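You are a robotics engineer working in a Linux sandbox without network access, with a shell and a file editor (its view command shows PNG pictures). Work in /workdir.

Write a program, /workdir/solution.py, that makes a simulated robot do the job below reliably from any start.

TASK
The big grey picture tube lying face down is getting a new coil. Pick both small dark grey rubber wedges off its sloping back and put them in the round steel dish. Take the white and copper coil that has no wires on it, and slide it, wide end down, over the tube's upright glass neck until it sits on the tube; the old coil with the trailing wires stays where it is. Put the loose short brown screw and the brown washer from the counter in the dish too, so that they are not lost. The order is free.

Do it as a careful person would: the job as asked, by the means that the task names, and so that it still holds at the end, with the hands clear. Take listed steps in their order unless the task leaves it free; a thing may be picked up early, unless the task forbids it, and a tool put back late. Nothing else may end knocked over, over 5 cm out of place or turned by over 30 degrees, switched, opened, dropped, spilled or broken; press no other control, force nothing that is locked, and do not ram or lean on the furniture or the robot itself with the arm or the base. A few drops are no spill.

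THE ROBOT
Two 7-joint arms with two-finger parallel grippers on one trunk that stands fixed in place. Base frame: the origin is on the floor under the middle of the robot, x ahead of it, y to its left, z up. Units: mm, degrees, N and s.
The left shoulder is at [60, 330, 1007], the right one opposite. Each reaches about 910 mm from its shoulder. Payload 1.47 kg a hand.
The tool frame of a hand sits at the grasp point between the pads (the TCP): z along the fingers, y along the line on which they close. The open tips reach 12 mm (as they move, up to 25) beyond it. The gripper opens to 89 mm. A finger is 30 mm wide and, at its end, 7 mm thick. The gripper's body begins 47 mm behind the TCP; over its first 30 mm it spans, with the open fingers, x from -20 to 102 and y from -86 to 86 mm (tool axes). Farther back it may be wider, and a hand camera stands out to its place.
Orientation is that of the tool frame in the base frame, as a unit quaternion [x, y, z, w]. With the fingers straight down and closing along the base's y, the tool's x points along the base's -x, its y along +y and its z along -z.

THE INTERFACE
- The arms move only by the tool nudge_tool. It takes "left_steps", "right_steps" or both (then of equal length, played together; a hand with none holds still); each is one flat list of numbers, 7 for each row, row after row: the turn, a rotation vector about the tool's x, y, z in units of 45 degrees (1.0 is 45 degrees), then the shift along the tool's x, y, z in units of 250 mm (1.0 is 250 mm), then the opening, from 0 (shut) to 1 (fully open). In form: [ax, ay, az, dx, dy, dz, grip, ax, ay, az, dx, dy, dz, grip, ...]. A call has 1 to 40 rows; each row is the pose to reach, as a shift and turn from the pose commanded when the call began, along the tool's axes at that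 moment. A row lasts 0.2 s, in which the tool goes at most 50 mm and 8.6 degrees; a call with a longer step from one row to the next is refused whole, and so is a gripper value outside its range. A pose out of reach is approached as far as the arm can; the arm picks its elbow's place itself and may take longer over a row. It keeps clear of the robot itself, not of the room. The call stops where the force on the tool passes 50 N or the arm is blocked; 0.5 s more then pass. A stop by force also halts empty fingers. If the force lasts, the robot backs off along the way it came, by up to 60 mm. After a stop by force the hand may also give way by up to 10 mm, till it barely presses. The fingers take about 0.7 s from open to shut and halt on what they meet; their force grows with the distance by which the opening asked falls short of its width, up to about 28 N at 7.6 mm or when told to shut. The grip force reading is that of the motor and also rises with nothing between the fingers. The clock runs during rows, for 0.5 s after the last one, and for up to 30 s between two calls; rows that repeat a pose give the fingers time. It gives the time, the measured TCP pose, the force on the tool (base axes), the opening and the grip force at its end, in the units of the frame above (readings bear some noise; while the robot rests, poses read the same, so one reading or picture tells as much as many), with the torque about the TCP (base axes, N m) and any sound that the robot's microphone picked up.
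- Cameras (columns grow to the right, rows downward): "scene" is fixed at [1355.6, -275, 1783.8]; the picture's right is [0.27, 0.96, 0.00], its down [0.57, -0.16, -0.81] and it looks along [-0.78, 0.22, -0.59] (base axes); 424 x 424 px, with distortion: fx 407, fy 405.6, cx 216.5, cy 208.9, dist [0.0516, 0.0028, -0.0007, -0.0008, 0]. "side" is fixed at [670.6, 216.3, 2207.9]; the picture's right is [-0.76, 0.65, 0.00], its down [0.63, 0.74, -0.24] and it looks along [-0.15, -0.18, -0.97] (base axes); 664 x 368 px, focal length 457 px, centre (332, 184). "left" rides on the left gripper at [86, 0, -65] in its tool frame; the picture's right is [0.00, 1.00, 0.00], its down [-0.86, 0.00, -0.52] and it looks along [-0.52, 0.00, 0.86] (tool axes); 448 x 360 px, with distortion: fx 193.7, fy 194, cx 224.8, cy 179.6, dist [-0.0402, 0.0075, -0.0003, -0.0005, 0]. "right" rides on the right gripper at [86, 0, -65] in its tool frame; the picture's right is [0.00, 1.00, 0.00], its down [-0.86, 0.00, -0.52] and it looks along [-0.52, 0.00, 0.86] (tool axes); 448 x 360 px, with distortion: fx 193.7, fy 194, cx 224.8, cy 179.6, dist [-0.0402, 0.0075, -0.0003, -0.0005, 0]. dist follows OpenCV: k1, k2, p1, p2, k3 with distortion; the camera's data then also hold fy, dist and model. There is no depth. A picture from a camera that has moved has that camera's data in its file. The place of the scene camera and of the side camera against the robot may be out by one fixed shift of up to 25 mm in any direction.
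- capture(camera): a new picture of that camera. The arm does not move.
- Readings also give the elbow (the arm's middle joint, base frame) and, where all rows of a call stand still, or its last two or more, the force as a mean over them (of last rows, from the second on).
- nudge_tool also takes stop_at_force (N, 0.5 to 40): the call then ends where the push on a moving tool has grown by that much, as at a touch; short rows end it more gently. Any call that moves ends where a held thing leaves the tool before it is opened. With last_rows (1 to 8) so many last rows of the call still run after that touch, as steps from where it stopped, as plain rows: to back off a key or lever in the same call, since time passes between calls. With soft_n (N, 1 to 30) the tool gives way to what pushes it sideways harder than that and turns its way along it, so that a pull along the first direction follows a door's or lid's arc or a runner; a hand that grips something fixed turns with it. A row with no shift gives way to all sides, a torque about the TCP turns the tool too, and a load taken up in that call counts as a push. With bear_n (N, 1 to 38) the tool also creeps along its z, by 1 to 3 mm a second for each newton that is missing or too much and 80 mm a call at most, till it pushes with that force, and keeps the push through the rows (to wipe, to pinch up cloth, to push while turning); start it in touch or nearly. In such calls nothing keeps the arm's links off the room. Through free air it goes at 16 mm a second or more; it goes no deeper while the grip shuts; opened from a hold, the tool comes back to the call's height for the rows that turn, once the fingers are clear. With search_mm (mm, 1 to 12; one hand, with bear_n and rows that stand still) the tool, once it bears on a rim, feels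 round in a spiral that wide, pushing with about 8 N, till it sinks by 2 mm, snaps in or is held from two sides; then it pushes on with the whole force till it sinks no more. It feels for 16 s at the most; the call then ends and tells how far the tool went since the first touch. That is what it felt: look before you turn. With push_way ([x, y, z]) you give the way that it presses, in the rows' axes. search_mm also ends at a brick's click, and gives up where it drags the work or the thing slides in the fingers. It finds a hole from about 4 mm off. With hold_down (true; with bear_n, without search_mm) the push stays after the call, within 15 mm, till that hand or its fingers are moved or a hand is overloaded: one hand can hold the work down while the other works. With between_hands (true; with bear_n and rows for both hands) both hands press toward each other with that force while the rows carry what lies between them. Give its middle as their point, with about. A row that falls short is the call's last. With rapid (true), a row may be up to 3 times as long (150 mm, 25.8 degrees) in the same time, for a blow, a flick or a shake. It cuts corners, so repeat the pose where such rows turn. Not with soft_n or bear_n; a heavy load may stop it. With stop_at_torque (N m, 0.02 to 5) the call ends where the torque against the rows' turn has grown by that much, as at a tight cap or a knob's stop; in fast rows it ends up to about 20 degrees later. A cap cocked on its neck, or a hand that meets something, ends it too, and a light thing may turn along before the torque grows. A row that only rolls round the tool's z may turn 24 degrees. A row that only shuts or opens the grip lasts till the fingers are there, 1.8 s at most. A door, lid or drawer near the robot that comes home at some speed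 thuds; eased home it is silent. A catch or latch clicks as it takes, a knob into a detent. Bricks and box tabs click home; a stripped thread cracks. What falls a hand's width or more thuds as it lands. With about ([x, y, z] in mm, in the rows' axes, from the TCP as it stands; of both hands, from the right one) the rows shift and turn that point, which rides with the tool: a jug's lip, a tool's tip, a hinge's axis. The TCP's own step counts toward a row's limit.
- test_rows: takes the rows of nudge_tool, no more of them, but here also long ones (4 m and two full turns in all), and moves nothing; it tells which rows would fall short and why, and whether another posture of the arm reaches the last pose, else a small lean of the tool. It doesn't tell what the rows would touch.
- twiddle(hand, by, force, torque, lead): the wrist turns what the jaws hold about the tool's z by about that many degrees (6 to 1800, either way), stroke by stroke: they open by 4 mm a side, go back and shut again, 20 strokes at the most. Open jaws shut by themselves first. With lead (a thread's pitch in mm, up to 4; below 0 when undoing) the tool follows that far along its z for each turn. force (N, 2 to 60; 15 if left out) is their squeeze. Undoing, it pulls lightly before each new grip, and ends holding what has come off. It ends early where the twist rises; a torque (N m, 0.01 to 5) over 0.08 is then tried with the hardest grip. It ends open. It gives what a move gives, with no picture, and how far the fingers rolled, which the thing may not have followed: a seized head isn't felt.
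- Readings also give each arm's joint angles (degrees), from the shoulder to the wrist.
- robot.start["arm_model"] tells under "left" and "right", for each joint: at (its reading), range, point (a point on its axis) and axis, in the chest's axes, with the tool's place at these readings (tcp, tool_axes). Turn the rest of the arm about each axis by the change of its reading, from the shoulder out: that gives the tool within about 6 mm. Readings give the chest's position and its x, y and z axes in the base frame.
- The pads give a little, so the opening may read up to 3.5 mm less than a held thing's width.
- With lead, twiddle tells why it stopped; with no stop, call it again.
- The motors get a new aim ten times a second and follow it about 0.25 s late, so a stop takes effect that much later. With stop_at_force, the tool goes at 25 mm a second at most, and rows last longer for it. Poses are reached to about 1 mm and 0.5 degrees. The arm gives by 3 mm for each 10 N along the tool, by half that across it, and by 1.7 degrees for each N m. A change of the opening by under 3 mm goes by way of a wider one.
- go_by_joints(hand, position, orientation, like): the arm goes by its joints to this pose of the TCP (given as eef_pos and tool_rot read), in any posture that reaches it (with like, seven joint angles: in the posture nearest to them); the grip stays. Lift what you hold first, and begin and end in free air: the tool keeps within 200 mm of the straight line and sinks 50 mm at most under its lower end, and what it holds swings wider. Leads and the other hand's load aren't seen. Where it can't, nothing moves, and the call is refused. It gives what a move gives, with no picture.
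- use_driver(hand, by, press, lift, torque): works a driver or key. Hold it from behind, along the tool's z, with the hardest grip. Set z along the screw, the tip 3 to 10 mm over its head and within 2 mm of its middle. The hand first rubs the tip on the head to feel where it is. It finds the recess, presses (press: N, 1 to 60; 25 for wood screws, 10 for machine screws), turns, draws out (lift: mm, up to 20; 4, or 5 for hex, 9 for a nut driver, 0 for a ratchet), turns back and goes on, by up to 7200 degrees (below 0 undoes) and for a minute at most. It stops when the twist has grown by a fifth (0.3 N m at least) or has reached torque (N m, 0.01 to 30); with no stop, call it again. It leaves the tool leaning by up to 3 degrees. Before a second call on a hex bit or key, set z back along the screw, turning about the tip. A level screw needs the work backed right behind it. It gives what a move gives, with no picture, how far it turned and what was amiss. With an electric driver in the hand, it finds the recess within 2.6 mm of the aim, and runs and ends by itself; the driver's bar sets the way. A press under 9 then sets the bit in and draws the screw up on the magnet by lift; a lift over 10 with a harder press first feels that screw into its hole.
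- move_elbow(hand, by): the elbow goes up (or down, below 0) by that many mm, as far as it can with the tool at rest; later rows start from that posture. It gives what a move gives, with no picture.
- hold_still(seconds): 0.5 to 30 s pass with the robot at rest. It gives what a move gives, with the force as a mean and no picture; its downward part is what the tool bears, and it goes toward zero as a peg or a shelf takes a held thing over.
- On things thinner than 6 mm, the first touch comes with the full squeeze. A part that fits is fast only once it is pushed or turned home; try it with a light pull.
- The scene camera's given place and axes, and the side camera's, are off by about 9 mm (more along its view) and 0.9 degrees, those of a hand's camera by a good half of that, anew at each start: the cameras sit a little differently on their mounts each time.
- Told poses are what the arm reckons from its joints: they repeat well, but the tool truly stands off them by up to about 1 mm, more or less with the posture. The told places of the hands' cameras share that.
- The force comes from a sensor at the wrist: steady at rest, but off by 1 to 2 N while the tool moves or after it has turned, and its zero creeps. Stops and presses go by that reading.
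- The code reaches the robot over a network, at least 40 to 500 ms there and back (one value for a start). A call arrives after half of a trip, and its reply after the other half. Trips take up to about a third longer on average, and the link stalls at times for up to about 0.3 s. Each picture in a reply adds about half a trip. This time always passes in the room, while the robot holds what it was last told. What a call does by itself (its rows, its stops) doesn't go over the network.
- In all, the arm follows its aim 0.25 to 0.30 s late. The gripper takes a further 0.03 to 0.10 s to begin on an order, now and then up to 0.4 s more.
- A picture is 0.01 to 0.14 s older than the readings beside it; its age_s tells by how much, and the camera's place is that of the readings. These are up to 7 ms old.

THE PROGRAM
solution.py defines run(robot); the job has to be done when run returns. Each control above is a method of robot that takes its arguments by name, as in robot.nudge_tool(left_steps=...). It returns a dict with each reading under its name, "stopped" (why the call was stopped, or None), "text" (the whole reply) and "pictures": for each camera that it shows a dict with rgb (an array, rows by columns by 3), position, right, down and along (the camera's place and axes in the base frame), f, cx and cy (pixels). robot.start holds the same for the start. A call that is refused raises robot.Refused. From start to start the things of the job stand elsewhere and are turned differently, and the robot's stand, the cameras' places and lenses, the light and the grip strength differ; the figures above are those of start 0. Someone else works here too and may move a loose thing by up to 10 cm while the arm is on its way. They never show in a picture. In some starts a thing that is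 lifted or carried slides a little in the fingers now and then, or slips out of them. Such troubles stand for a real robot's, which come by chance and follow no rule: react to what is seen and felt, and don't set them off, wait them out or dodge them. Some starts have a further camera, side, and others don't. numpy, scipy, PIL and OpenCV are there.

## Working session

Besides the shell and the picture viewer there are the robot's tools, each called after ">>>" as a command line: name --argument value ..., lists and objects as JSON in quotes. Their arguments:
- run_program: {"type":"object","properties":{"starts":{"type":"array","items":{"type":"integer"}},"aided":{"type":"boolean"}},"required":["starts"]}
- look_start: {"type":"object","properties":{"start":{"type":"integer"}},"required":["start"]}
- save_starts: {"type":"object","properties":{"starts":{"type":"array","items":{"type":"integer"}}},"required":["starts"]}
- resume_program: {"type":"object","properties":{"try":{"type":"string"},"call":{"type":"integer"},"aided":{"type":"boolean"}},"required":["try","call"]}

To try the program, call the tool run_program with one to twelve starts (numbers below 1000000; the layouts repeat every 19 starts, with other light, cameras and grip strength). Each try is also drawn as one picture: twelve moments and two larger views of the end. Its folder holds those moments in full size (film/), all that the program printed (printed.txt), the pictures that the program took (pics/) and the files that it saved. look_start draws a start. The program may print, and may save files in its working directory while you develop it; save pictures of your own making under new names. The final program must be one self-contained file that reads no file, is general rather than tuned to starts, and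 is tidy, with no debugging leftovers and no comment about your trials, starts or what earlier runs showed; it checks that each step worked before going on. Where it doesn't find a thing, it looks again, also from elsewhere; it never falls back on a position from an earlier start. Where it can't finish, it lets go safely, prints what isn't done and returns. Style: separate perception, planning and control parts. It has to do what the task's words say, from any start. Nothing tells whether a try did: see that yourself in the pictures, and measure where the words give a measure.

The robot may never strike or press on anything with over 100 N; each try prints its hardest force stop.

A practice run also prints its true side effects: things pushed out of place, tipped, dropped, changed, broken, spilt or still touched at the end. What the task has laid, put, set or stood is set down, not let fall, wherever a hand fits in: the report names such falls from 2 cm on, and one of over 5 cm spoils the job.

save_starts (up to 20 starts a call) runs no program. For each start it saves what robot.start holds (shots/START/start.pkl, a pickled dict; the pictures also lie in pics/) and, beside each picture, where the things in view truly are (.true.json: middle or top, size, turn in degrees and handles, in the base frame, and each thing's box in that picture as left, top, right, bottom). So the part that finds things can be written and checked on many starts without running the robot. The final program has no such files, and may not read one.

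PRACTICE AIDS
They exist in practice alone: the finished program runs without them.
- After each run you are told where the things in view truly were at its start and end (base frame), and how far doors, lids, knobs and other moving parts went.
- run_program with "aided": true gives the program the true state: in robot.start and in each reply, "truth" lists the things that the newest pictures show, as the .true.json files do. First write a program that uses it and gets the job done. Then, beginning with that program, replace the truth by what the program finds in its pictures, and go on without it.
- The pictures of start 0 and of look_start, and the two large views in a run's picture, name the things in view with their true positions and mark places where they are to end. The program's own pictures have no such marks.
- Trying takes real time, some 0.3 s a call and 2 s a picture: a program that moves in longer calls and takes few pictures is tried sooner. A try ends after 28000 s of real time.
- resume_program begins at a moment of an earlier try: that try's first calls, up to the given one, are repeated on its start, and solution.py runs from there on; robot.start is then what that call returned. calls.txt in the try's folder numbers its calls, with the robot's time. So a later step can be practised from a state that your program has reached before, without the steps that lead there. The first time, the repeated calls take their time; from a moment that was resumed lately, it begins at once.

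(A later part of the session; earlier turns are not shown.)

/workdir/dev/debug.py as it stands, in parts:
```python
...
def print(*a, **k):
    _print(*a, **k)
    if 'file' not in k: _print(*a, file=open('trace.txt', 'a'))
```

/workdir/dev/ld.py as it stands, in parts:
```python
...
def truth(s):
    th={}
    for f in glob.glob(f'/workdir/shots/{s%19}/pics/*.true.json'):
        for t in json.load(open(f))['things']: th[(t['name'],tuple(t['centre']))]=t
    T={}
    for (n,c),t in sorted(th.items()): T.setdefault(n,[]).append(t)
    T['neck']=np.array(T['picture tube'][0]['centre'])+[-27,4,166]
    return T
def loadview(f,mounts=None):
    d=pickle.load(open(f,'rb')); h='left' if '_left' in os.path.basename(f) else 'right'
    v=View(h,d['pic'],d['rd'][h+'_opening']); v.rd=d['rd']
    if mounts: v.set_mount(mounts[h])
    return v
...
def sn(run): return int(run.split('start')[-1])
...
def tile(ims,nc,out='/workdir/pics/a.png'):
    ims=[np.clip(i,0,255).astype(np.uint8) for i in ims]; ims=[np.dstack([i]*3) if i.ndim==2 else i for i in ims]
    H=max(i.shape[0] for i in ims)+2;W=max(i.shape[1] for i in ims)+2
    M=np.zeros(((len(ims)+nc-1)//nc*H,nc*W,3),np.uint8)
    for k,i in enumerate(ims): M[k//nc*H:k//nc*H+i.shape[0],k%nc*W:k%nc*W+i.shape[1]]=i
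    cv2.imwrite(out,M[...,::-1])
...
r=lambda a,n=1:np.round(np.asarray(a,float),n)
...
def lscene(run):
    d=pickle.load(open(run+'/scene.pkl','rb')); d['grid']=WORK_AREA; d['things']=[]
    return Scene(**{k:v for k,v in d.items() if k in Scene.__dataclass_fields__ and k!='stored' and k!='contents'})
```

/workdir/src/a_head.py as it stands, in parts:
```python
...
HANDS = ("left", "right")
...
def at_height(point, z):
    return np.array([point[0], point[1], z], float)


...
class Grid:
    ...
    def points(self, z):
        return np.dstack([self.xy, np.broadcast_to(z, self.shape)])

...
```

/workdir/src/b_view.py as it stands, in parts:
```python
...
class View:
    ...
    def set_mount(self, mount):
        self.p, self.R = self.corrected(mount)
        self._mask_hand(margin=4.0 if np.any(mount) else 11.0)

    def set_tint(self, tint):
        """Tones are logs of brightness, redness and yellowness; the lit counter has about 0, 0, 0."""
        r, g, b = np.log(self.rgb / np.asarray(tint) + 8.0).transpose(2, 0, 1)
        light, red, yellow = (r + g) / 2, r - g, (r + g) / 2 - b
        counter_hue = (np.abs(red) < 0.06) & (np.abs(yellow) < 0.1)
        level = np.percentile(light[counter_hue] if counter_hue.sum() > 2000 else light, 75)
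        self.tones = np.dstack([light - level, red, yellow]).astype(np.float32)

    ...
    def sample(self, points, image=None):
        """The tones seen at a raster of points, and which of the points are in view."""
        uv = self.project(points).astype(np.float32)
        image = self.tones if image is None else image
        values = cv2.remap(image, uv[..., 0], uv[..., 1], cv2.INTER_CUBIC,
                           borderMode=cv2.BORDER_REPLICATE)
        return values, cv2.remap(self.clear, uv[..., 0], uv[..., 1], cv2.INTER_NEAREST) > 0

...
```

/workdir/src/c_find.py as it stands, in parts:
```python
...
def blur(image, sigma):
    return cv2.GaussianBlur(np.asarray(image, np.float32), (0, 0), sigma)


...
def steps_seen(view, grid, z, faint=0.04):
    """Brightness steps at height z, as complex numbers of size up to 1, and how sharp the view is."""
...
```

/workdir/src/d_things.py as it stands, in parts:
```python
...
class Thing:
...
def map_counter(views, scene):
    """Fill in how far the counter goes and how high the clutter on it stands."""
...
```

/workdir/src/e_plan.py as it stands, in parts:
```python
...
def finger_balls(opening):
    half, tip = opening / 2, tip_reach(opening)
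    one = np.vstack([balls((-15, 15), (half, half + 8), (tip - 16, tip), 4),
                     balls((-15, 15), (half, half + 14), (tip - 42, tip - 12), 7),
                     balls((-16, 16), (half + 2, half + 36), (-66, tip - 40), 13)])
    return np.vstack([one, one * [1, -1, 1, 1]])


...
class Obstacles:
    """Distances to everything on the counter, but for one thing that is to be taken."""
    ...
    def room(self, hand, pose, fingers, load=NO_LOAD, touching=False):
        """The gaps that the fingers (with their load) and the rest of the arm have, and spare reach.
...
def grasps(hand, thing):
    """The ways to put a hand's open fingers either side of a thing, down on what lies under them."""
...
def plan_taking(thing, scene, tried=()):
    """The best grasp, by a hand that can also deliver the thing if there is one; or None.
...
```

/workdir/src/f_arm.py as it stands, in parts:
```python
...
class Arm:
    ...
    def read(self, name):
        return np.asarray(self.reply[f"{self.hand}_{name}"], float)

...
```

```bash
cd /workdir; grep -v "^snap" runs/042_start58/trace.txt | cut -c1-150 | grep -v "^   [lr] .* 0.0 \[" | sed -n '/grasp coil/,$p' | head -230
```

```text
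grasp coil left [ 780.8  -86.9 1009.5] -17.96 60 0.07
   r [ 359.5 -400.  1349.5] 0 45 27.8 [ 0.  -0.3  0.1] 
   l [ 707.5  -62.5 1091. ] -18 60 72.9 [ 0.   0.5 -0.3] 
coil [ 784.7  -89.4 1009.7] 0.89
   l [ 778.2  -88.3 1045.2] -18 60 72.9 [0. 0. 0.] 
coil [ 785.2  -89.9 1009.7] 0.97
   l [ 779.1  -87.5 1045.2] -18 60 72.9 [-0.1  0.1  0. ] 
   l [ 780.   -88.3 1008.9] -18 60 72.9 [0.5 0.1 0.5] stopped in row 16 (left hand): the force on the tool changed by as much as was asked; the 
touch True 0.61
   l [ 780.3  -87.9 1011.9] -18 61 72.9 [ 0.5  0.2 -0.2] 
held 51.4
   l [ 780.1  -88.  1036.9] -18 60 51.4 [-0.2 -0.4 -4.6] 
collar [-2.  -0.4  0. ] 0.91
Setback: the coil slipped out of the fingers.
   l [ 360.3  400.5 1350.2] 0 45 69.2 [ 0.1 -0.1  0. ] 
fitted [  4.4   3.  -68.5] 0.11
coil [ 775.4  -32.4 1009.7] 0.67
dish [521.5 -95.8] 0.65
spot [ 924.1 -443.4] 666.0 [51. 15.] 1.28 0.65
spot [ 252.2 -310.6] 504.0 [37.5 16.5] 0.04 0.96
spot [ 564.9 -419.1] 463.5 [24. 21.] 0.33 1.0
spot [ 486.9 -391.1] 243.0 [15.9 17. ] 0.34 1.0
survey [('coil', [775.0, -32.0, 900.0]), ('brass', [565.0, -419.0, 900.0]), ('brass', [487.0, -391.0, 900.0])] {'wedge': [1166.0, 1217.0], 'brass': []
grasp coil left [ 769.1  -32.  1009.5] -2.86 60 0.27
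   l [ 690.6  -27.7 1089.6] -3 60 73.3 [-0.1 -0.1  0. ] 
coil [ 773.   -33.6 1009.7] 0.9
   l [ 767.7  -32.8 1045.3] -3 60 73.3 [0.1 0.1 0.4] 
coil [ 773.   -33.9 1009.7] 0.97
   l [ 766.   -34.  1045.1] -3 60 73.3 [-0.1  0.2 -0.2] 
   l [ 766.6  -34.1 1009.3] -3 60 73.3 [0.6 0.1 1. ] stopped in row 16 (left hand): the force on the tool changed by as much as was asked; the 
touch True 0.21
   l [ 766.5  -34.3 1012.2] -3 60 73.3 [0.1 0.1 0.1] 
held 57.4
   l [ 767.1  -33.7 1037. ] -3 60 57.4 [ 0.1 -0.2 -4.5] 
collar [-0.4 -4.   1.5] 0.91
Setback: the coil slipped out of the fingers.
   l [ 360.   400.1 1349.6] 0 45 75.1 [ 0.  -0.1  0.2] 
fitted [ -0.6   0.6 -68.5] 0.46
dish [520.7 -94.1] 0.59
spot [ 238.2 -166.2] 1183.5 [64.5 22.5] 0.02 0.9
spot [ 923.9 -446.8] 587.25 [48.  14.9] 1.2 0.61
spot [ 564.9 -418.6] 438.75 [21.2 23.3] 0.32 1.0
spot [284.3 276.5] 393.75 [27.  16.5] -0.04 0.9
spot [ 486.1 -391.2] 252.0 [14.8 18. ] 0.33 1.0
spot [ 292.9 -278. ] 240.75 [22.5 12. ] 0.04 0.75
spot [251.4 267.4] 231.75 [25.5 10.5] 0.01 0.71
spot [ 261.5 -356.8] 180.0 [17.  11.7] 0.1 0.76
spot [ 310.2 -453.6] 175.5 [15.  13.5] -0.18 1.0
survey [('coil', [609.0, 300.0, 1054.0]), ('brass', [565.0, -419.0, 900.0]), ('brass', [486.0, -391.0, 900.0])] {'wedge': [1166.0, 1217.0], 'brass': [
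grasp coil left [ 603.1  300.5 1163.5] -3.11 60 0.0
   l [ 525.6  305.  1243.3] -3 60 73.3 [-0.4  0.  -0.1] 
fallen again [ 0.2 -0.8  0. ] 0.62
   l [ 603.1  299.9 1199.2] -3 60 73.3 [0.  0.1 0.2] 
fallen again [-1.7 -0.4  0. ] 0.43
   l [ 601.3  298.9 1200.5] -3 60 73.3 [0.2 0.2 0. ] 
   l [ 601.6  299.2 1165.2] -3 60 73.3 [ 0.2 -0.2  0.9] stopped in row 15 (left hand): the force on the tool changed by as much as was asked; the 
touch True -1.69
   l [ 601.6  299.1 1168.1] -3 60 73.3 [0.  0.1 0.2] 
held 51.1
   l [ 600.9  300.3 1287.4] -3 60 51.1 [ 0.   0.  -5.1] 
   l [ 601.7  298.8 1369.1] -3 60 51.1 [ 0.2 -0.1 -4.6] 
collar [-0.1 -0.8  0. ] 0.93
   l [ 603.8  300.6 1366.4] -3 60 51.1 [-0.2 -0.1 -4.4] 
collar [ 0.7 -0.2  0. ] 0.91
   l [ 603.3  301.  1366.3] -3 60 51.1 [ 0.1 -0.1 -4.4] 
   l [ 602.9  301.  1269.4] -3 60 51.1 [ 0.   0.3 -4.6] 
collar [ 0.7 -0.   0. ] 0.96
tip [ -0.9  -0.6 -33.9] 0.78
   l [ 602.7  301.  1243.5] -3 60 51.1 [-0.1  0.  -4.6] 
collar [0.2 0.1 0. ] 0.95
tip [-0.6 -0.9 -8. ] 0.94
   l [ 602.7  300.8 1243.4] -3 60 51.1 [ 0.3  0.3 -4.8] 
collar [-0.5 -0.2  0. ] 0.95
tip [-0.5 -0.5 -7.9] 0.95
   l [ 602.3  300.2 1244.1] -3 60 51.1 [ 0.1  0.2 -4.6] 
collar [-0.3  0.1  0. ] 0.95
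tip [ 0.1  0.1 -8.6] 0.95
   l [ 601.4  299.3 1168.3] -3 60 51.1 [-0.4 -0.2 -3. ] stopped in row 28 (left hand): the force on the tool changed by as much as was asked; the 
seat True 67.19
   l [ 523.5  303.9 1212.5] -3 60 69.2 [-0.1 -0.3 -0.1] 
fitted [ -4.2  -1.2 -62.5] 0.63
grasp brass right [ 565.1 -418.   927.8] -114.95 30 4.55
   l [ 359.3  400.3 1349.5] 0 45 69.2 [-0.1  0.  -0.3] 
   r [ 591.5 -361.6 1036.4] -115 30 45.9 [-0.5  0.  -0.4] 
spot [ 563.3 -421.3] 488.25 [22.5 24. ] 0.39 1.0
spot [ 484.4 -391.5] 310.5 [17.1 21.1] 0.49 1.0
   r [ 571.5 -404.8  959. ] -115 30 45.9 [-0.1  0.4  0.4] 
spot [ 562.8 -423.2] 492.75 [21.2 25.5] 0.48 1.0
spot [ 483.9 -393. ] 423.0 [21.  22.5] 0.56 1.0
   r [ 570.8 -406.3  958.6] -115 30 45.9 [0.2 0.1 0.4] 
   r [ 563.2 -422.2  928.2] -115 30 45.9 [-0.4 -0.1  0.5] stopped in row 15 (right hand): the force on the tool changed by as much as was asked; the
touch True -0.58
held 25.5
Setback: the screw or washer slipped out of the fingers.
   r [ 588.9 -365.2 1037. ] -115 30 34.8 [ 0.1  0.2 -0.1] 
   r [ 360.2 -400.  1350.2] 0 45 34.8 [ 0.6 -0.3  0.6] 
fitted [ -0.1  -0.5 -68.5] 0.43
dish [521.  -94.5] 0.62
spot [ 834.8 -250.7] 1244.25 [61.5 27. ] -0.16 0.9
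spot [ 254.  -221.4] 1158.75 [79.5 16.5] 0.17 0.68
spot [ 559.7 -418.5] 456.75 [22.3 23.3] 0.32 1.0
spot [ 252.  -311.6] 454.5 [34.5 16.5] 0.05 0.97
spot [ 908.1 -250.9] 398.25 [16.6 28. ] -0.16 0.57
spot [ 923.  -435.8] 306.0 [25.5 13.5] 1.2 0.45
spot [ 486.9 -389.9] 252.0 [15.9 18. ] 0.34 1.0
spot [ 250.  -275.8] 216.0 [22.5  9. ] 0.06 0.91
survey [('brass', [560.0, -418.0, 900.0]), ('brass', [487.0, -390.0, 900.0])] {'wedge': [1166.0, 1217.0], 'brass': []}
Setback: no hand can get at the screw or washer.
fitted [ -0.8  -0.3 -68.5] 0.45
dish [520.4 -93.6] 0.57
spot [ 237.  -158.8] 1399.5 [81. 21.] -0.0 0.85
spot [ 923.2 -444.3] 623.25 [54.  13.5] 1.21 0.65
spot [ 559.7 -418.9] 398.25 [19.1 23.3] 0.29 1.0
spot [ 294. -281.] 362.25 [24. 18.] 0.04 0.79
spot [284.8 277.8] 355.5 [16.5 24. ] -0.04 0.93
spot [ 485.7 -391.4] 238.5 [14.8 17. ] 0.32 1.0
spot [ 261.3 -355.3] 207.0 [15. 15.] 0.13 0.78
spot [ 310.4 -457. ] 186.75 [13.8 15.9] -0.2 1.0
spot [ 261.  -283.5] 180.0 [16.5 12. ] 0.0 0.58
survey [('brass', [560.0, -419.0, 900.0]), ('brass', [486.0, -391.0, 900.0])] {'wedge': [1166.0, 1217.0], 'brass': []}
Setback: no hand can get at the screw or washer.
fitted [  0.1  -0.3 -70. ] 0.4
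dish [521.3 -94.2] 0.63
spot [ 833.4 -249.1] 976.5 [58.5 27. ] -0.14 0.88
spot [ 924.2 -446.5] 504.0 [46.5 15. ] 1.24 0.61
spot [ 560.  -418.7] 450.0 [21.2 24.4] 0.32 1.0
spot [ 908.9 -252.4] 443.25 [18.6 28.8] -0.19 0.54
spot [ 486.9 -389.9] 252.0 [15.9 18. ] 0.33 1.0
survey [('brass', [560.0, -419.0, 900.0]), ('brass', [487.0, -390.0, 900.0])] {'wedge': [1166.0, 1217.0], 'brass': []}
Setback: no hand can get at the screw or washer.
fitted [ -0.5  -0.4 -70. ] 0.47
dish [520.2 -93.6] 0.59
spot [ 237.3 -159.9] 1215.0 [70.5 21. ] -0.01 0.9
spot [ 560.4 -418.3] 393.75 [19.1 23.3] 0.29 1.0
spot [ 295.3 -279.8] 380.25 [17.9 25.5] 0.04 0.8
spot [285.4 278.3] 317.25 [15.4 23.7] -0.02 0.95
spot [249.4 270.1] 274.5 [21. 15.] 0.01 0.65
spot [ 486.2 -391.4] 227.25 [14.1 17.7] 0.31 1.0
spot [ 924.2 -438.7] 220.5 [22.5 12. ] 1.14 0.43
spot [ 262.8 -354.7] 184.5 [15.9 12.7] 0.15 0.79
survey [('brass', [560.0, -418.0, 900.0]), ('brass', [486.0, -391.0, 900.0])] {'wedge': [1166.0, 1217.0], 'brass': []}
Setback: no hand can get at the screw or washer.
fitted [  0.1  -0.5 -70. ] 0.36
dish [521.2 -94.6] 0.63
spot [ 834.9 -249.6] 1118.25 [63. 27.] -0.16 0.89
spot [ 923.4 -445.4] 582.75 [48.  13.5] 1.28 0.63
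spot [ 252.5 -310.2] 495.0 [34.5 16.5] 0.05 0.97
spot [ 559.9 -418.7] 456.75 [21.2 24.4] 0.31 1.0
spot [ 907.9 -252.3] 456.75 [18.8 29.5] -0.17 0.56
spot [ 486.7 -390.6] 258.75 [14.7 19.3] 0.35 1.0
survey [('brass', [560.0, -419.0, 900.0]), ('brass', [487.0, -391.0, 900.0])] {'wedge': [1166.0, 1217.0], 'brass': []}
Setback: no hand can get at the screw or washer.
fitted [ -0.3  -0.4 -70. ] 0.46
dish [520.3 -93.5] 0.58
spot [ 237.4 -157.4] 1266.75 [73.5 21. ] -0.0 0.88
spot [ 560.1 -418.4] 411.75 [19.1 24.4] 0.3 1.0
spot [ 292.3 -277.5] 306.0 [13.5 26.2] 0.04 0.75
spot [251.5 266.5] 263.25 [27.  9.] 0.03 0.63
spot [ 485.5 -391.4] 247.5 [14.8 18. ] 0.32 1.0
spot [ 260.2 -280.5] 231.75 [12.7 20.2] 0.0 0.58
spot [ 923.  -432.4] 220.5 [11.4 21.5] 1.13 0.42
spot [285.8 279.2] 204.75 [12.  19.6] -0.03 0.96
survey [('brass', [560.0, -418.0, 900.0]), ('brass', [485.0, -391.0, 900.0])] {'wedge': [1166.0, 1217.0], 'brass': []}
Setback: no hand can get at the screw or washer.
fitted [  0.   -0.5 -70. ] 0.41
dish [521.1 -94.6] 0.63
spot [ 834.4 -249.5] 1071.0 [61.5 25.5] -0.15 0.88
spot [ 252.  -309.6] 517.5 [39.  16.5] 0.03 0.96
spot [ 923.5 -444.6] 479.25 [45.  13.5] 1.27 0.61
spot [ 560.  -418.5] 459.0 [23.5 22.8] 0.32 1.0
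spot [ 908.2 -251.8] 436.5 [18.  29.6] -0.19 0.54
spot [ 486.6 -390.5] 270.0 [15.7 19.9] 0.33 1.0
survey [('brass', [560.0, -419.0, 900.0]), ('brass', [487.0, -390.0, 900.0])] {'wedge': [1166.0, 1217.0], 'brass': []}
Setback: no hand can get at the screw or washer.
Not in place: 2 x screw or washer.
```

View /workdir/runs/042_start58/film.png

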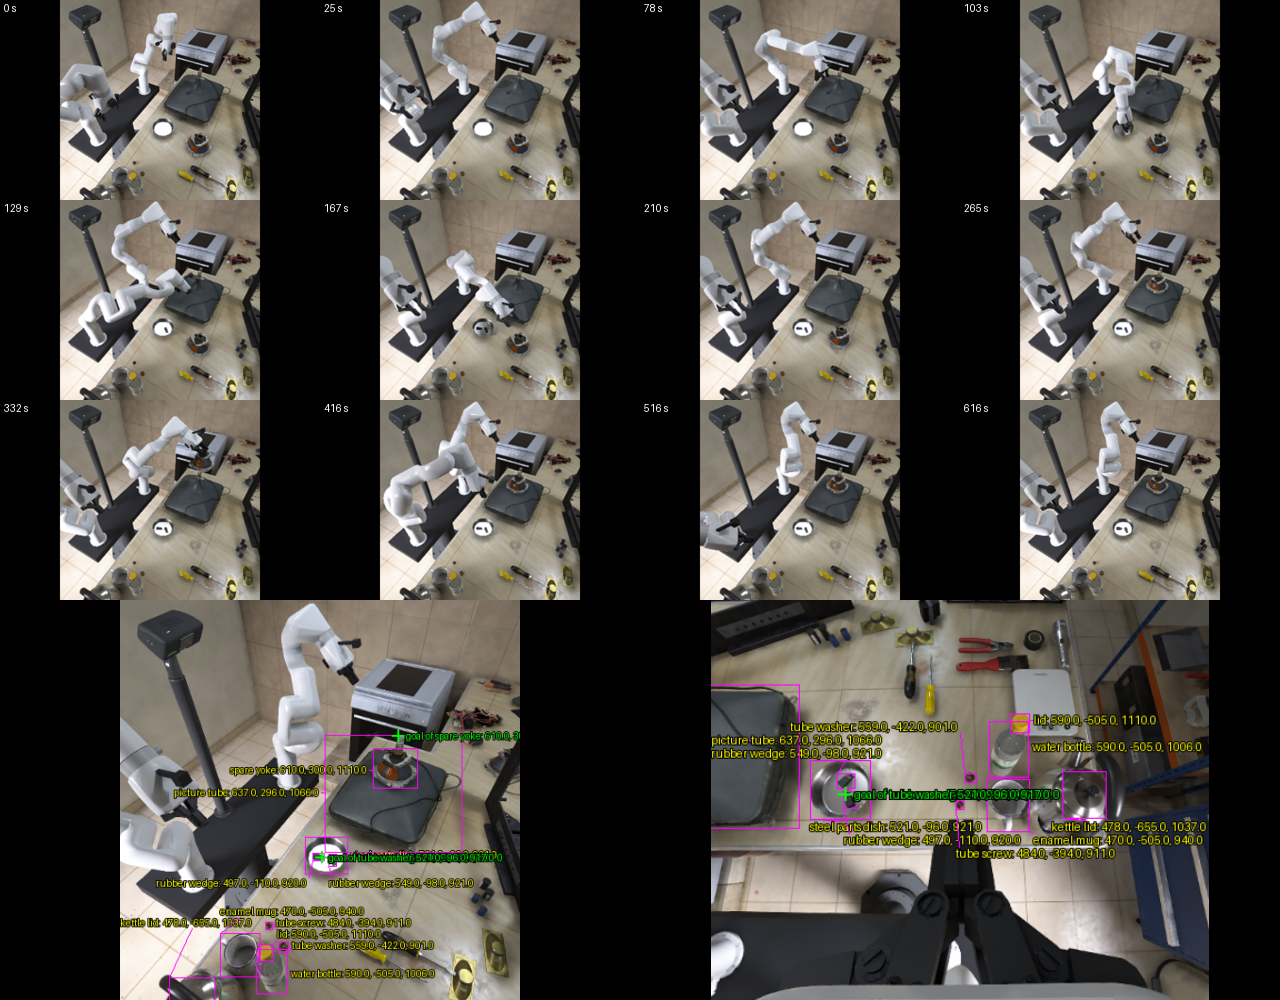

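```bash
cd /workdir && cat dev/ld.py && cat > dev/t40.py <<'E'
exec(open('/workdir/dev/ld.py').read())
def trace(*a): pass
sc=lscene('/workdir/runs/042_start58')
print([(t.kind,t.foot.round()) for t in sc.things])
import matplotlib; matplotlib.use('Agg'); import matplotlib.pyplot as plt
g=sc.grid
plt.figure(figsize=(12,7)); plt.imshow(np.maximum(sc.clutter,sc.tube),extent=(g.low[1],g.low[1]+g.cell*g.shape[1],g.low[0]+g.cell*g.shape[0],g.low[0]),cmap='turbo'); plt.colorbar()
for t in sc.things: plt.plot(t.foot[1],t.foot[0],'w+')
for c,rr in (((590,-505),33),((470,-505),42),((495,-655),90)): plt.gca().add_patch(plt.Circle(c[::-1],rr,fill=False,color='w'))
plt.xlim(-750,-50); plt.ylim(800,380); plt.savefig('/workdir/pics/a.png')
th=sc.things[0]; ob=Obstacles(sc,th)
rows=[]
for hand in HANDS:
  for a in grasps(hand,th):
    f=finger_balls(a.opening)
    R=[ob.room(hand,p,f,touching=p is a.contact) for p in (a.contact,a.near,a.far)]
    m=np.min(R,axis=0); rows.append((min(m[0]/6,m[1]/20,(m[2]-4)/25),hand,round(a.contact.azimuth),a.contact.tilt,np.round(R,0).tolist()))
rows.sort(key=lambda r:-r[0])
for r_ in rows[:14]: print(r_)
E
python3 dev/t40.py
```

```text
import pickle,glob,json,os,sys,numpy as np
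src=''.join(open(f).read() for f in sorted(glob.glob('/workdir/src/[a-z]_*.py')))
exec(compile(src,'solution_src','exec'))
def trace(*what):
    print(*[np.round(w, 2 if np.ndim(w) == 0 else 1) if isinstance(w, (float, np.floating, np.ndarray)) else w for w in what])
def truth(s):
    th={}
    for f in glob.glob(f'/workdir/shots/{s%19}/pics/*.true.json'):
        for t in json.load(open(f))['things']: th[(t['name'],tuple(t['centre']))]=t
    T={}
    for (n,c),t in sorted(th.items()): T.setdefault(n,[]).append(t)
    T['neck']=np.array(T['picture tube'][0]['centre'])+[-27,4,166]
    return T
def loadview(f,mounts=None):
    d=pickle.load(open(f,'rb')); h='left' if '_left' in os.path.basename(f) else 'right'
    v=View(h,d['pic'],d['rd'][h+'_opening']); v.rd=d['rd']
    if mounts: v.set_mount(mounts[h])
    return v
def survey(run):
    V=[loadview(f) for f in sorted(glob.glob(run+'/*survey.pkl'))]
    c=run+'/cal.cache'
    if os.path.exists(c) and not os.environ.get('RECAL'):
        m,P=pickle.load(open(c,'rb'))
        for v in V: v.set_mount(m[v.hand])
    else:
        m,P=calibrate(V); pickle.dump((m,P),open(c,'wb'))
    return V,m,P
def sn(run): return int(run.split('start')[-1])
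RUNS=sorted(glob.glob('/workdir/runs/009_*'),key=sn)
def tile(ims,nc,out='/workdir/pics/a.png'):
    ims=[np.clip(i,0,255).astype(np.uint8) for i in ims]; ims=[np.dstack([i]*3) if i.ndim==2 else i for i in ims]
    H=max(i.shape[0] for i in ims)+2;W=max(i.shape[1] for i in ims)+2
    M=np.zeros(((len(ims)+nc-1)//nc*H,nc*W,3),np.uint8)
    for k,i in enumerate(ims): M[k//nc*H:k//nc*H+i.shape[0],k%nc*W:k%nc*W+i.shape[1]]=i
    cv2.imwrite(out,M[...,::-1])
def tinted(run):
    V,m,P=survey(run); z=counter_height(P)
    g=Grid((380,-750),(1100,700),6.0); tints={}
    for h in HANDS:
        tints[h]=counter_tint([v for v in V if v.hand==h],g.points(z))
    for v in V: v.set_tint(tints[v.hand])
    return V,z,P
r=lambda a,n=1:np.round(np.asarray(a,float),n)
np.set_printoptions(suppress=True,linewidth=200)
def lv(f):
    f=glob.glob(f if f.endswith('.pkl') else f+'*')[0]
    d=pickle.load(open(f,'rb')); h='left' if '_left' in os.path.basename(f) else 'right'
    v=View(h,d['pic'],d['rd'][h+'_opening']); v.set_mount(d['mount']); v.set_tint(d['tint']); v.rd=d['rd']; return v
def lscene(run):
    d=pickle.load(open(run+'/scene.pkl','rb')); d['grid']=WORK_AREA; d['things']=[]
    return Scene(**{k:v for k,v in d.items() if k in Scene.__dataclass_fields__ and k!='stored' and k!='contents'})
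[]Traceback (most recent call last):
  File "/workdir/dev/t40.py", line 5, in <module>
    import matplotlib; matplotlib.use('Agg'); import matplotlib.pyplot as plt
    ^^^^^^^^^^^^^^^^^
ModuleNotFoundError: No module named 'matplotlib'
```

```bash
cd /workdir && cat > dev/t40.py <<'E'
exec(open('/workdir/dev/ld.py').read())
def trace(*a): pass
sc=lscene('/workdir/runs/042_start58')
sc.things=[Thing('brass',np.array([560.,-418.5,sc.counter])),Thing('brass',np.array([486.,-391.,sc.counter]))]
g=sc.grid
im=cv2.applyColorMap(np.uint8(np.clip(np.maximum(sc.clutter,sc.tube),0,255)),cv2.COLORMAP_TURBO)[...,::-1]
im=np.ascontiguousarray(cv2.resize(im,None,fx=4,fy=4,interpolation=cv2.INTER_NEAREST))
px=lambda c:(int((c[1]-g.low[1])/3*4+2),int((c[0]-g.low[0])/3*4+2))
for t in sc.things: cv2.circle(im,px(t.foot),16,(255,255,255),1)
for c,rr in (((590,-505),33),((470,-505),42),((495,-655),90)): cv2.circle(im,px(c),int(rr*4/3),(255,255,255),1)
tile([im[:640,:900]],1)
th=sc.things[0]; ob=Obstacles(sc,th)
rows=[]
for hand in HANDS:
  for a in grasps(hand,th):
    f=finger_balls(a.opening)
    R=[ob.room(hand,p,f,touching=p is a.contact) for p in (a.contact,a.near,a.far)]
    m=np.min(R,axis=0); rows.append((round(min(m[0]/6,m[1]/20,(m[2]-4)/25),2),hand,round(a.contact.azimuth),a.contact.tilt,np.round(R,0).tolist()))
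rows.sort(key=lambda r:-r[0])
for r_ in rows[:14]: print(r_)
E
python3 dev/t40.py
```

```text
(np.float64(0.44), 'right', -100, 30, [[4.0, 9.0, 180.0], [15.0, 10.0, 164.0], [60.0, 38.0, 117.0]])
(np.float64(0.29), 'right', -85, 30, [[2.0, 6.0, 213.0], [11.0, 17.0, 202.0], [49.0, 32.0, 163.0]])
(np.float64(0.05), 'right', -115, 30, [[4.0, 1.0, 147.0], [22.0, 8.0, 128.0], [66.0, 43.0, 74.0]])
(np.float64(-0.07), 'right', -115, 20, [[3.0, -1.0, 162.0], [15.0, 1.0, 145.0], [44.0, 12.0, 94.0]])
(np.float64(-0.17), 'right', -70, 30, [[-1.0, -3.0, 246.0], [6.0, 11.0, 239.0], [38.0, 27.0, 209.0]])
(np.float64(-0.28), 'right', -130, 30, [[9.0, -6.0, 117.0], [28.0, 6.0, 95.0], [69.0, 46.0, 35.0]])
(np.float64(-0.28), 'right', -100, 20, [[-0.0, -6.0, 184.0], [10.0, 1.0, 169.0], [38.0, 14.0, 123.0]])
(np.float64(-0.33), 'right', -115, 12, [[3.0, -7.0, 174.0], [9.0, -1.0, 158.0], [28.0, 1.0, 109.0]])
(np.float64(-0.55), 'right', -145, 30, [[14.0, -11.0, 92.0], [25.0, 5.0, 68.0], [58.0, 49.0, 3.0]])
(np.float64(-0.55), 'right', -85, 20, [[1.0, -11.0, 206.0], [6.0, -1.0, 194.0], [28.0, 19.0, 154.0]])
(np.float64(-0.68), 'right', -100, 12, [[-1.0, -14.0, 186.0], [6.0, -11.0, 172.0], [20.0, 10.0, 127.0]])
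(np.float64(-0.7), 'right', -145, 6, [[2.0, -14.0, 172.0], [5.0, -14.0, 156.0], [15.0, -14.0, 107.0]])
(np.float64(-0.7), 'right', -145, 12, [[5.0, -14.0, 152.0], [11.0, -14.0, 134.0], [26.0, -12.0, 80.0]])
(np.float64(-0.7), 'right', -145, 20, [[8.0, -14.0, 125.0], [17.0, -14.0, 104.0], [43.0, 12.0, 45.0]])
```

View /workdir/pics/a.png

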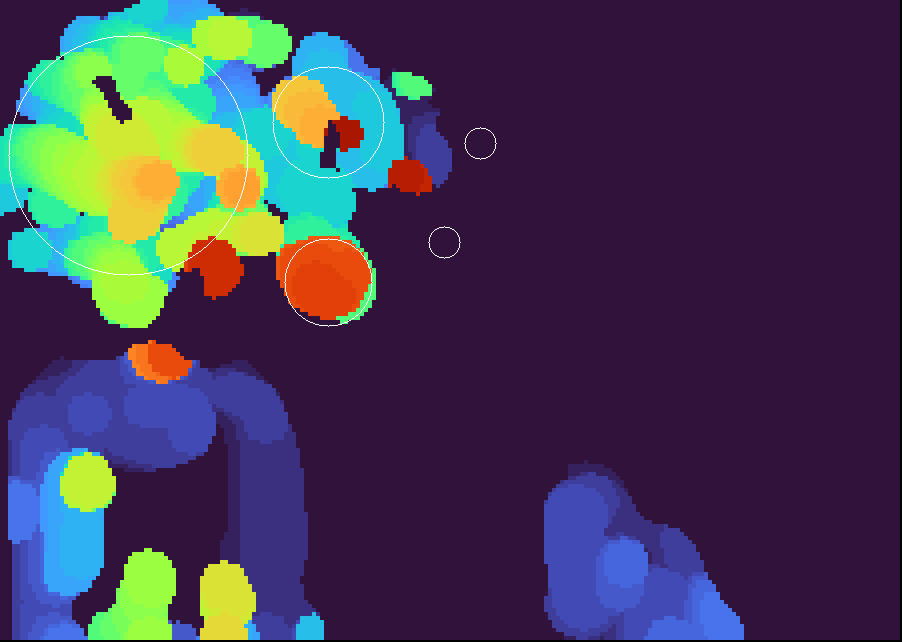

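```bash
cd /workdir && cat > dev/t41.py <<'E'
exec(open('/workdir/dev/ld.py').read())
def trace(*a): pass
import time
def first_views(run):
    fs=sorted(glob.glob(run+'/snap*_*.pkl'),key=lambda f:int(os.path.basename(f)[4:].split('_')[0]))
    cal={}
    for f in fs[8:]:
        h='left' if '_left' in os.path.basename(f) else 'right'
        if h not in cal: d=pickle.load(open(f,'rb')); cal[h]=d['mount'],d['tint']
    V=[]
    for f in [f for f in fs if f.endswith('survey.pkl')]:
        v=loadview(f); v.set_mount(cal[v.hand][0]); v.set_tint(cal[v.hand][1]); V.append(v)
    return V
def scene_of(run):
    sc=lscene(run); T=truth(sn(run)); c=T['spare yoke'][0]['centre']
    sc.things=[Thing('coil',np.array([c[0],c[1],sc.counter]))]; return sc,T
def pic(sc,T,k=2):
    g=sc.grid
    im=cv2.applyColorMap(np.uint8(np.clip(np.maximum(sc.clutter,sc.tube),0,255)),cv2.COLORMAP_TURBO)[...,::-1]
    im=np.ascontiguousarray(cv2.resize(im,None,fx=k,fy=k,interpolation=cv2.INTER_NEAREST))
    px=lambda c:(int((c[1]-g.low[1])/3*k+k/2),int((c[0]-g.low[0])/3*k+k/2))
    o=np.array(T['picture tube'][0]['centre'][:2])-(637,296)
    for n in ('tube screw','tube washer'): cv2.circle(im,px(T[n][0]['centre']),int(12*k/3),(255,255,255),1)
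    for c,rr in (((590,-505),33),((470,-505),42),((495,-655),90)): cv2.circle(im,px(c+o),int(rr*k/3),(255,255,255),1)
    i,j=px(o+(590,-505))[::-1]
    return np.pad(im,((150,150),(150,150),(0,0)))[i+150-70*k:i+150+50*k,j+150-45*k:j+150+65*k]
if __name__=='__main__':
    runs=sorted(glob.glob('/workdir/runs/042_*')+glob.glob('/workdir/runs/033_*'),key=sn)
    ims=[]
    for run in runs:
        sc,T=scene_of(run); ims.append(pic(sc,T))
        sc.things=[Thing('brass',at_height(T[n][0]['centre'],sc.counter)) for n in ('tube screw','tube washer')]
        print(run[-12:],[ (lambda g: g and (g.hand,round(g.contact.azimuth),g.contact.tilt,round(g.cost,1)))(plan_taking(t,sc)) for t in sc.things])
    tile(ims,6)
E
python3 dev/t41.py
```

```text
/033_start37 [('right', 78, 0, np.float64(0.4)), ('right', 0, 0, np.float64(0.0))]
/033_start46 [('right', -4, 0, np.float64(0.0)), ('right', 0, 6, np.float64(0.5))]
/033_start47 [('right', 10, 0, np.float64(0.0)), ('right', -3, 0, np.float64(0.0))]
/033_start48 [('right', -7, 0, np.float64(0.0)), ('right', 3, 0, np.float64(0.0))]
/033_start49 [('right', -3, 0, np.float64(0.0)), ('right', 45, 0, np.float64(0.0))]
/033_start50 [('right', 2, 6, np.float64(0.5)), ('right', -3, 0, np.float64(0.0))]
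/033_start51 [('right', -5, 0, np.float64(0.0)), ('right', 18, 6, np.float64(0.5))]
/033_start52 [('right', -2, 0, np.float64(0.0)), ('right', -33, 20, np.float64(3.0))]
/033_start53 [('right', -1, 0, np.float64(0.0)), ('right', -49, 30, np.float64(5.5))]
/033_start54 [('right', -11, 0, np.float64(0.0)), ('right', -4, 0, np.float64(0.0))]
/033_start55 [('right', -3, 0, np.float64(0.2)), ('right', 17, 0, np.float64(0.0))]
/033_start56 [('right', 63, 0, np.float64(0.2)), ('right', 0, 0, np.float64(0.0))]
/042_start57 [('right', -11, 0, np.float64(0.0)), ('right', 119, 0, np.float64(1.0))]
/042_start58 [None, ('right', -115, 20, np.float64(4.8))]
/042_start59 [('right', -1, 0, np.float64(0.1)), ('right', 13, 0, np.float64(0.0))]
/042_start60 [('right', -16, 0, np.float64(0.0)), ('right', 2, 6, np.float64(0.5))]
/042_start61 [('right', 1, 0, np.float64(0.0)), ('right', 19, 0, np.float64(2.1))]
/042_start62 [('right', 92, 20, np.float64(2.3)), ('right', 4, 0, np.float64(0.0))]
/042_start63 [('right', 90, 0, np.float64(0.4)), ('right', 2, 0, np.float64(0.0))]
/042_start64 [('right', -17, 0, np.float64(0.0)), ('right', -9, 0, np.float64(0.0))]
/042_start65 [('right', -4, 0, np.float64(0.0)), ('right', 0, 6, np.float64(0.5))]
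/042_start66 [('right', 10, 0, np.float64(0.0)), ('right', -3, 0, np.float64(0.0))]
/042_start67 [('right', -7, 0, np.float64(0.0)), ('right', 3, 0, np.float64(0.0))]
/042_start68 [('right', -3, 0, np.float64(0.0)), ('right', 45, 0, np.float64(0.0))]
```

View /workdir/pics/a.png

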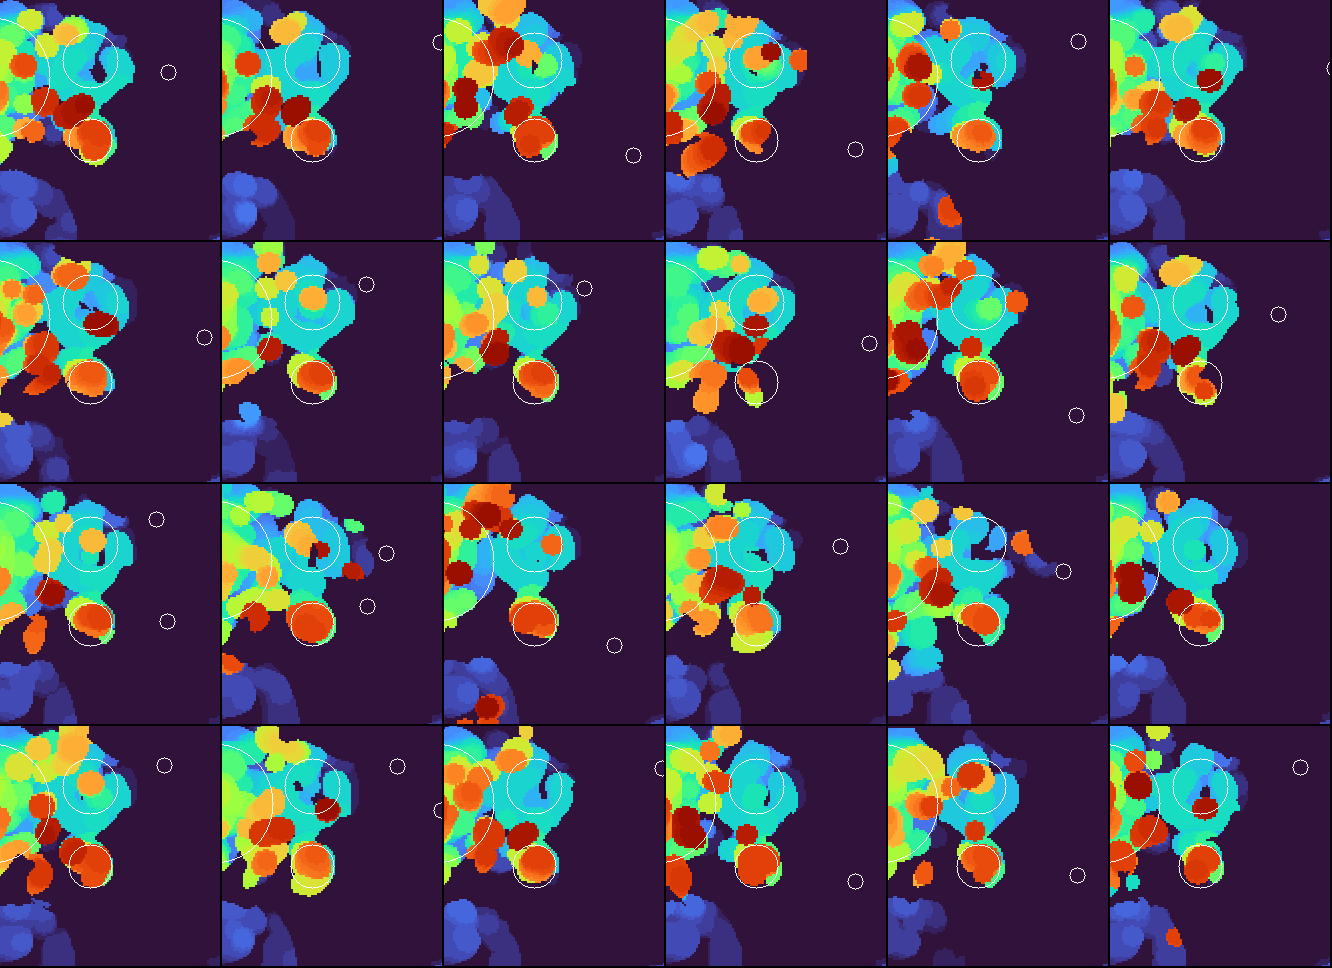

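```bash
cd /workdir && cat > dev/t42.py <<'E'
exec(open('/workdir/dev/t41.py').read().split("if __name__")[0])
def shows_counter(view, grid, z, steps):
    tones, seen = view.sample(grid.points(z))
    light, red, yellow = blur(tones, 1.0).transpose(2, 0, 1)
    smooth = blur(np.abs(steps), 2.0) < SM
    return seen & smooth & (light > -0.6) & (np.abs(red) < 0.06) & (np.abs(yellow) < 0.1)
def edge_heights(views, grid, counter):
    levels, agreement = np.arange(0.0, 250.0, 5.0), []
    for level in levels:
        steps, weights = map(np.array, zip(*(steps_seen(view, grid, counter + level) for view in views)))
        plain = sum(shows_counter(v, grid, counter+level, s) for v,s in zip(views,steps))
        steps, count = steps * (weights > 0), (weights > 0).sum(0)
        pairs = np.abs(steps.sum(0)) ** 2 - (np.abs(steps) ** 2).sum(0)
        agreement.append(blur(pairs / np.maximum(count * (count - 1), 6) - VETO*plain/np.maximum(count,3), 2.0))
    return levels[np.argmax(agreement, axis=0)], np.max(agreement, axis=0)
if __name__=='__main__':
    ims=[]; SM=0.3
    for run in ['042_start58','042_start67','033_start48','033_start49','033_start37']:
        run='/workdir/runs/'+run; V=first_views(run); sc,T=scene_of(run); row=[]
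        for VETO,views in ((0,V[:8]),(1.0,V[:8]),(0,V[8:16]),(1.0,V[8:16]),(0,V[:16]),(1.0,V[:16])):
            t=time.time(); map_counter(views,sc); ims.append(pic(sc,T))
        print(run,len(V),time.time()-t)
    tile(ims,6)
E
python3 dev/t42.py
```

```text
/workdir/runs/042_start58 80 16.227293729782104
/workdir/runs/042_start67 40 15.49819803237915
/workdir/runs/033_start48 16 15.255780220031738
/workdir/runs/033_start49 16 12.190505027770996
/workdir/runs/033_start37 64 13.210647583007812
```

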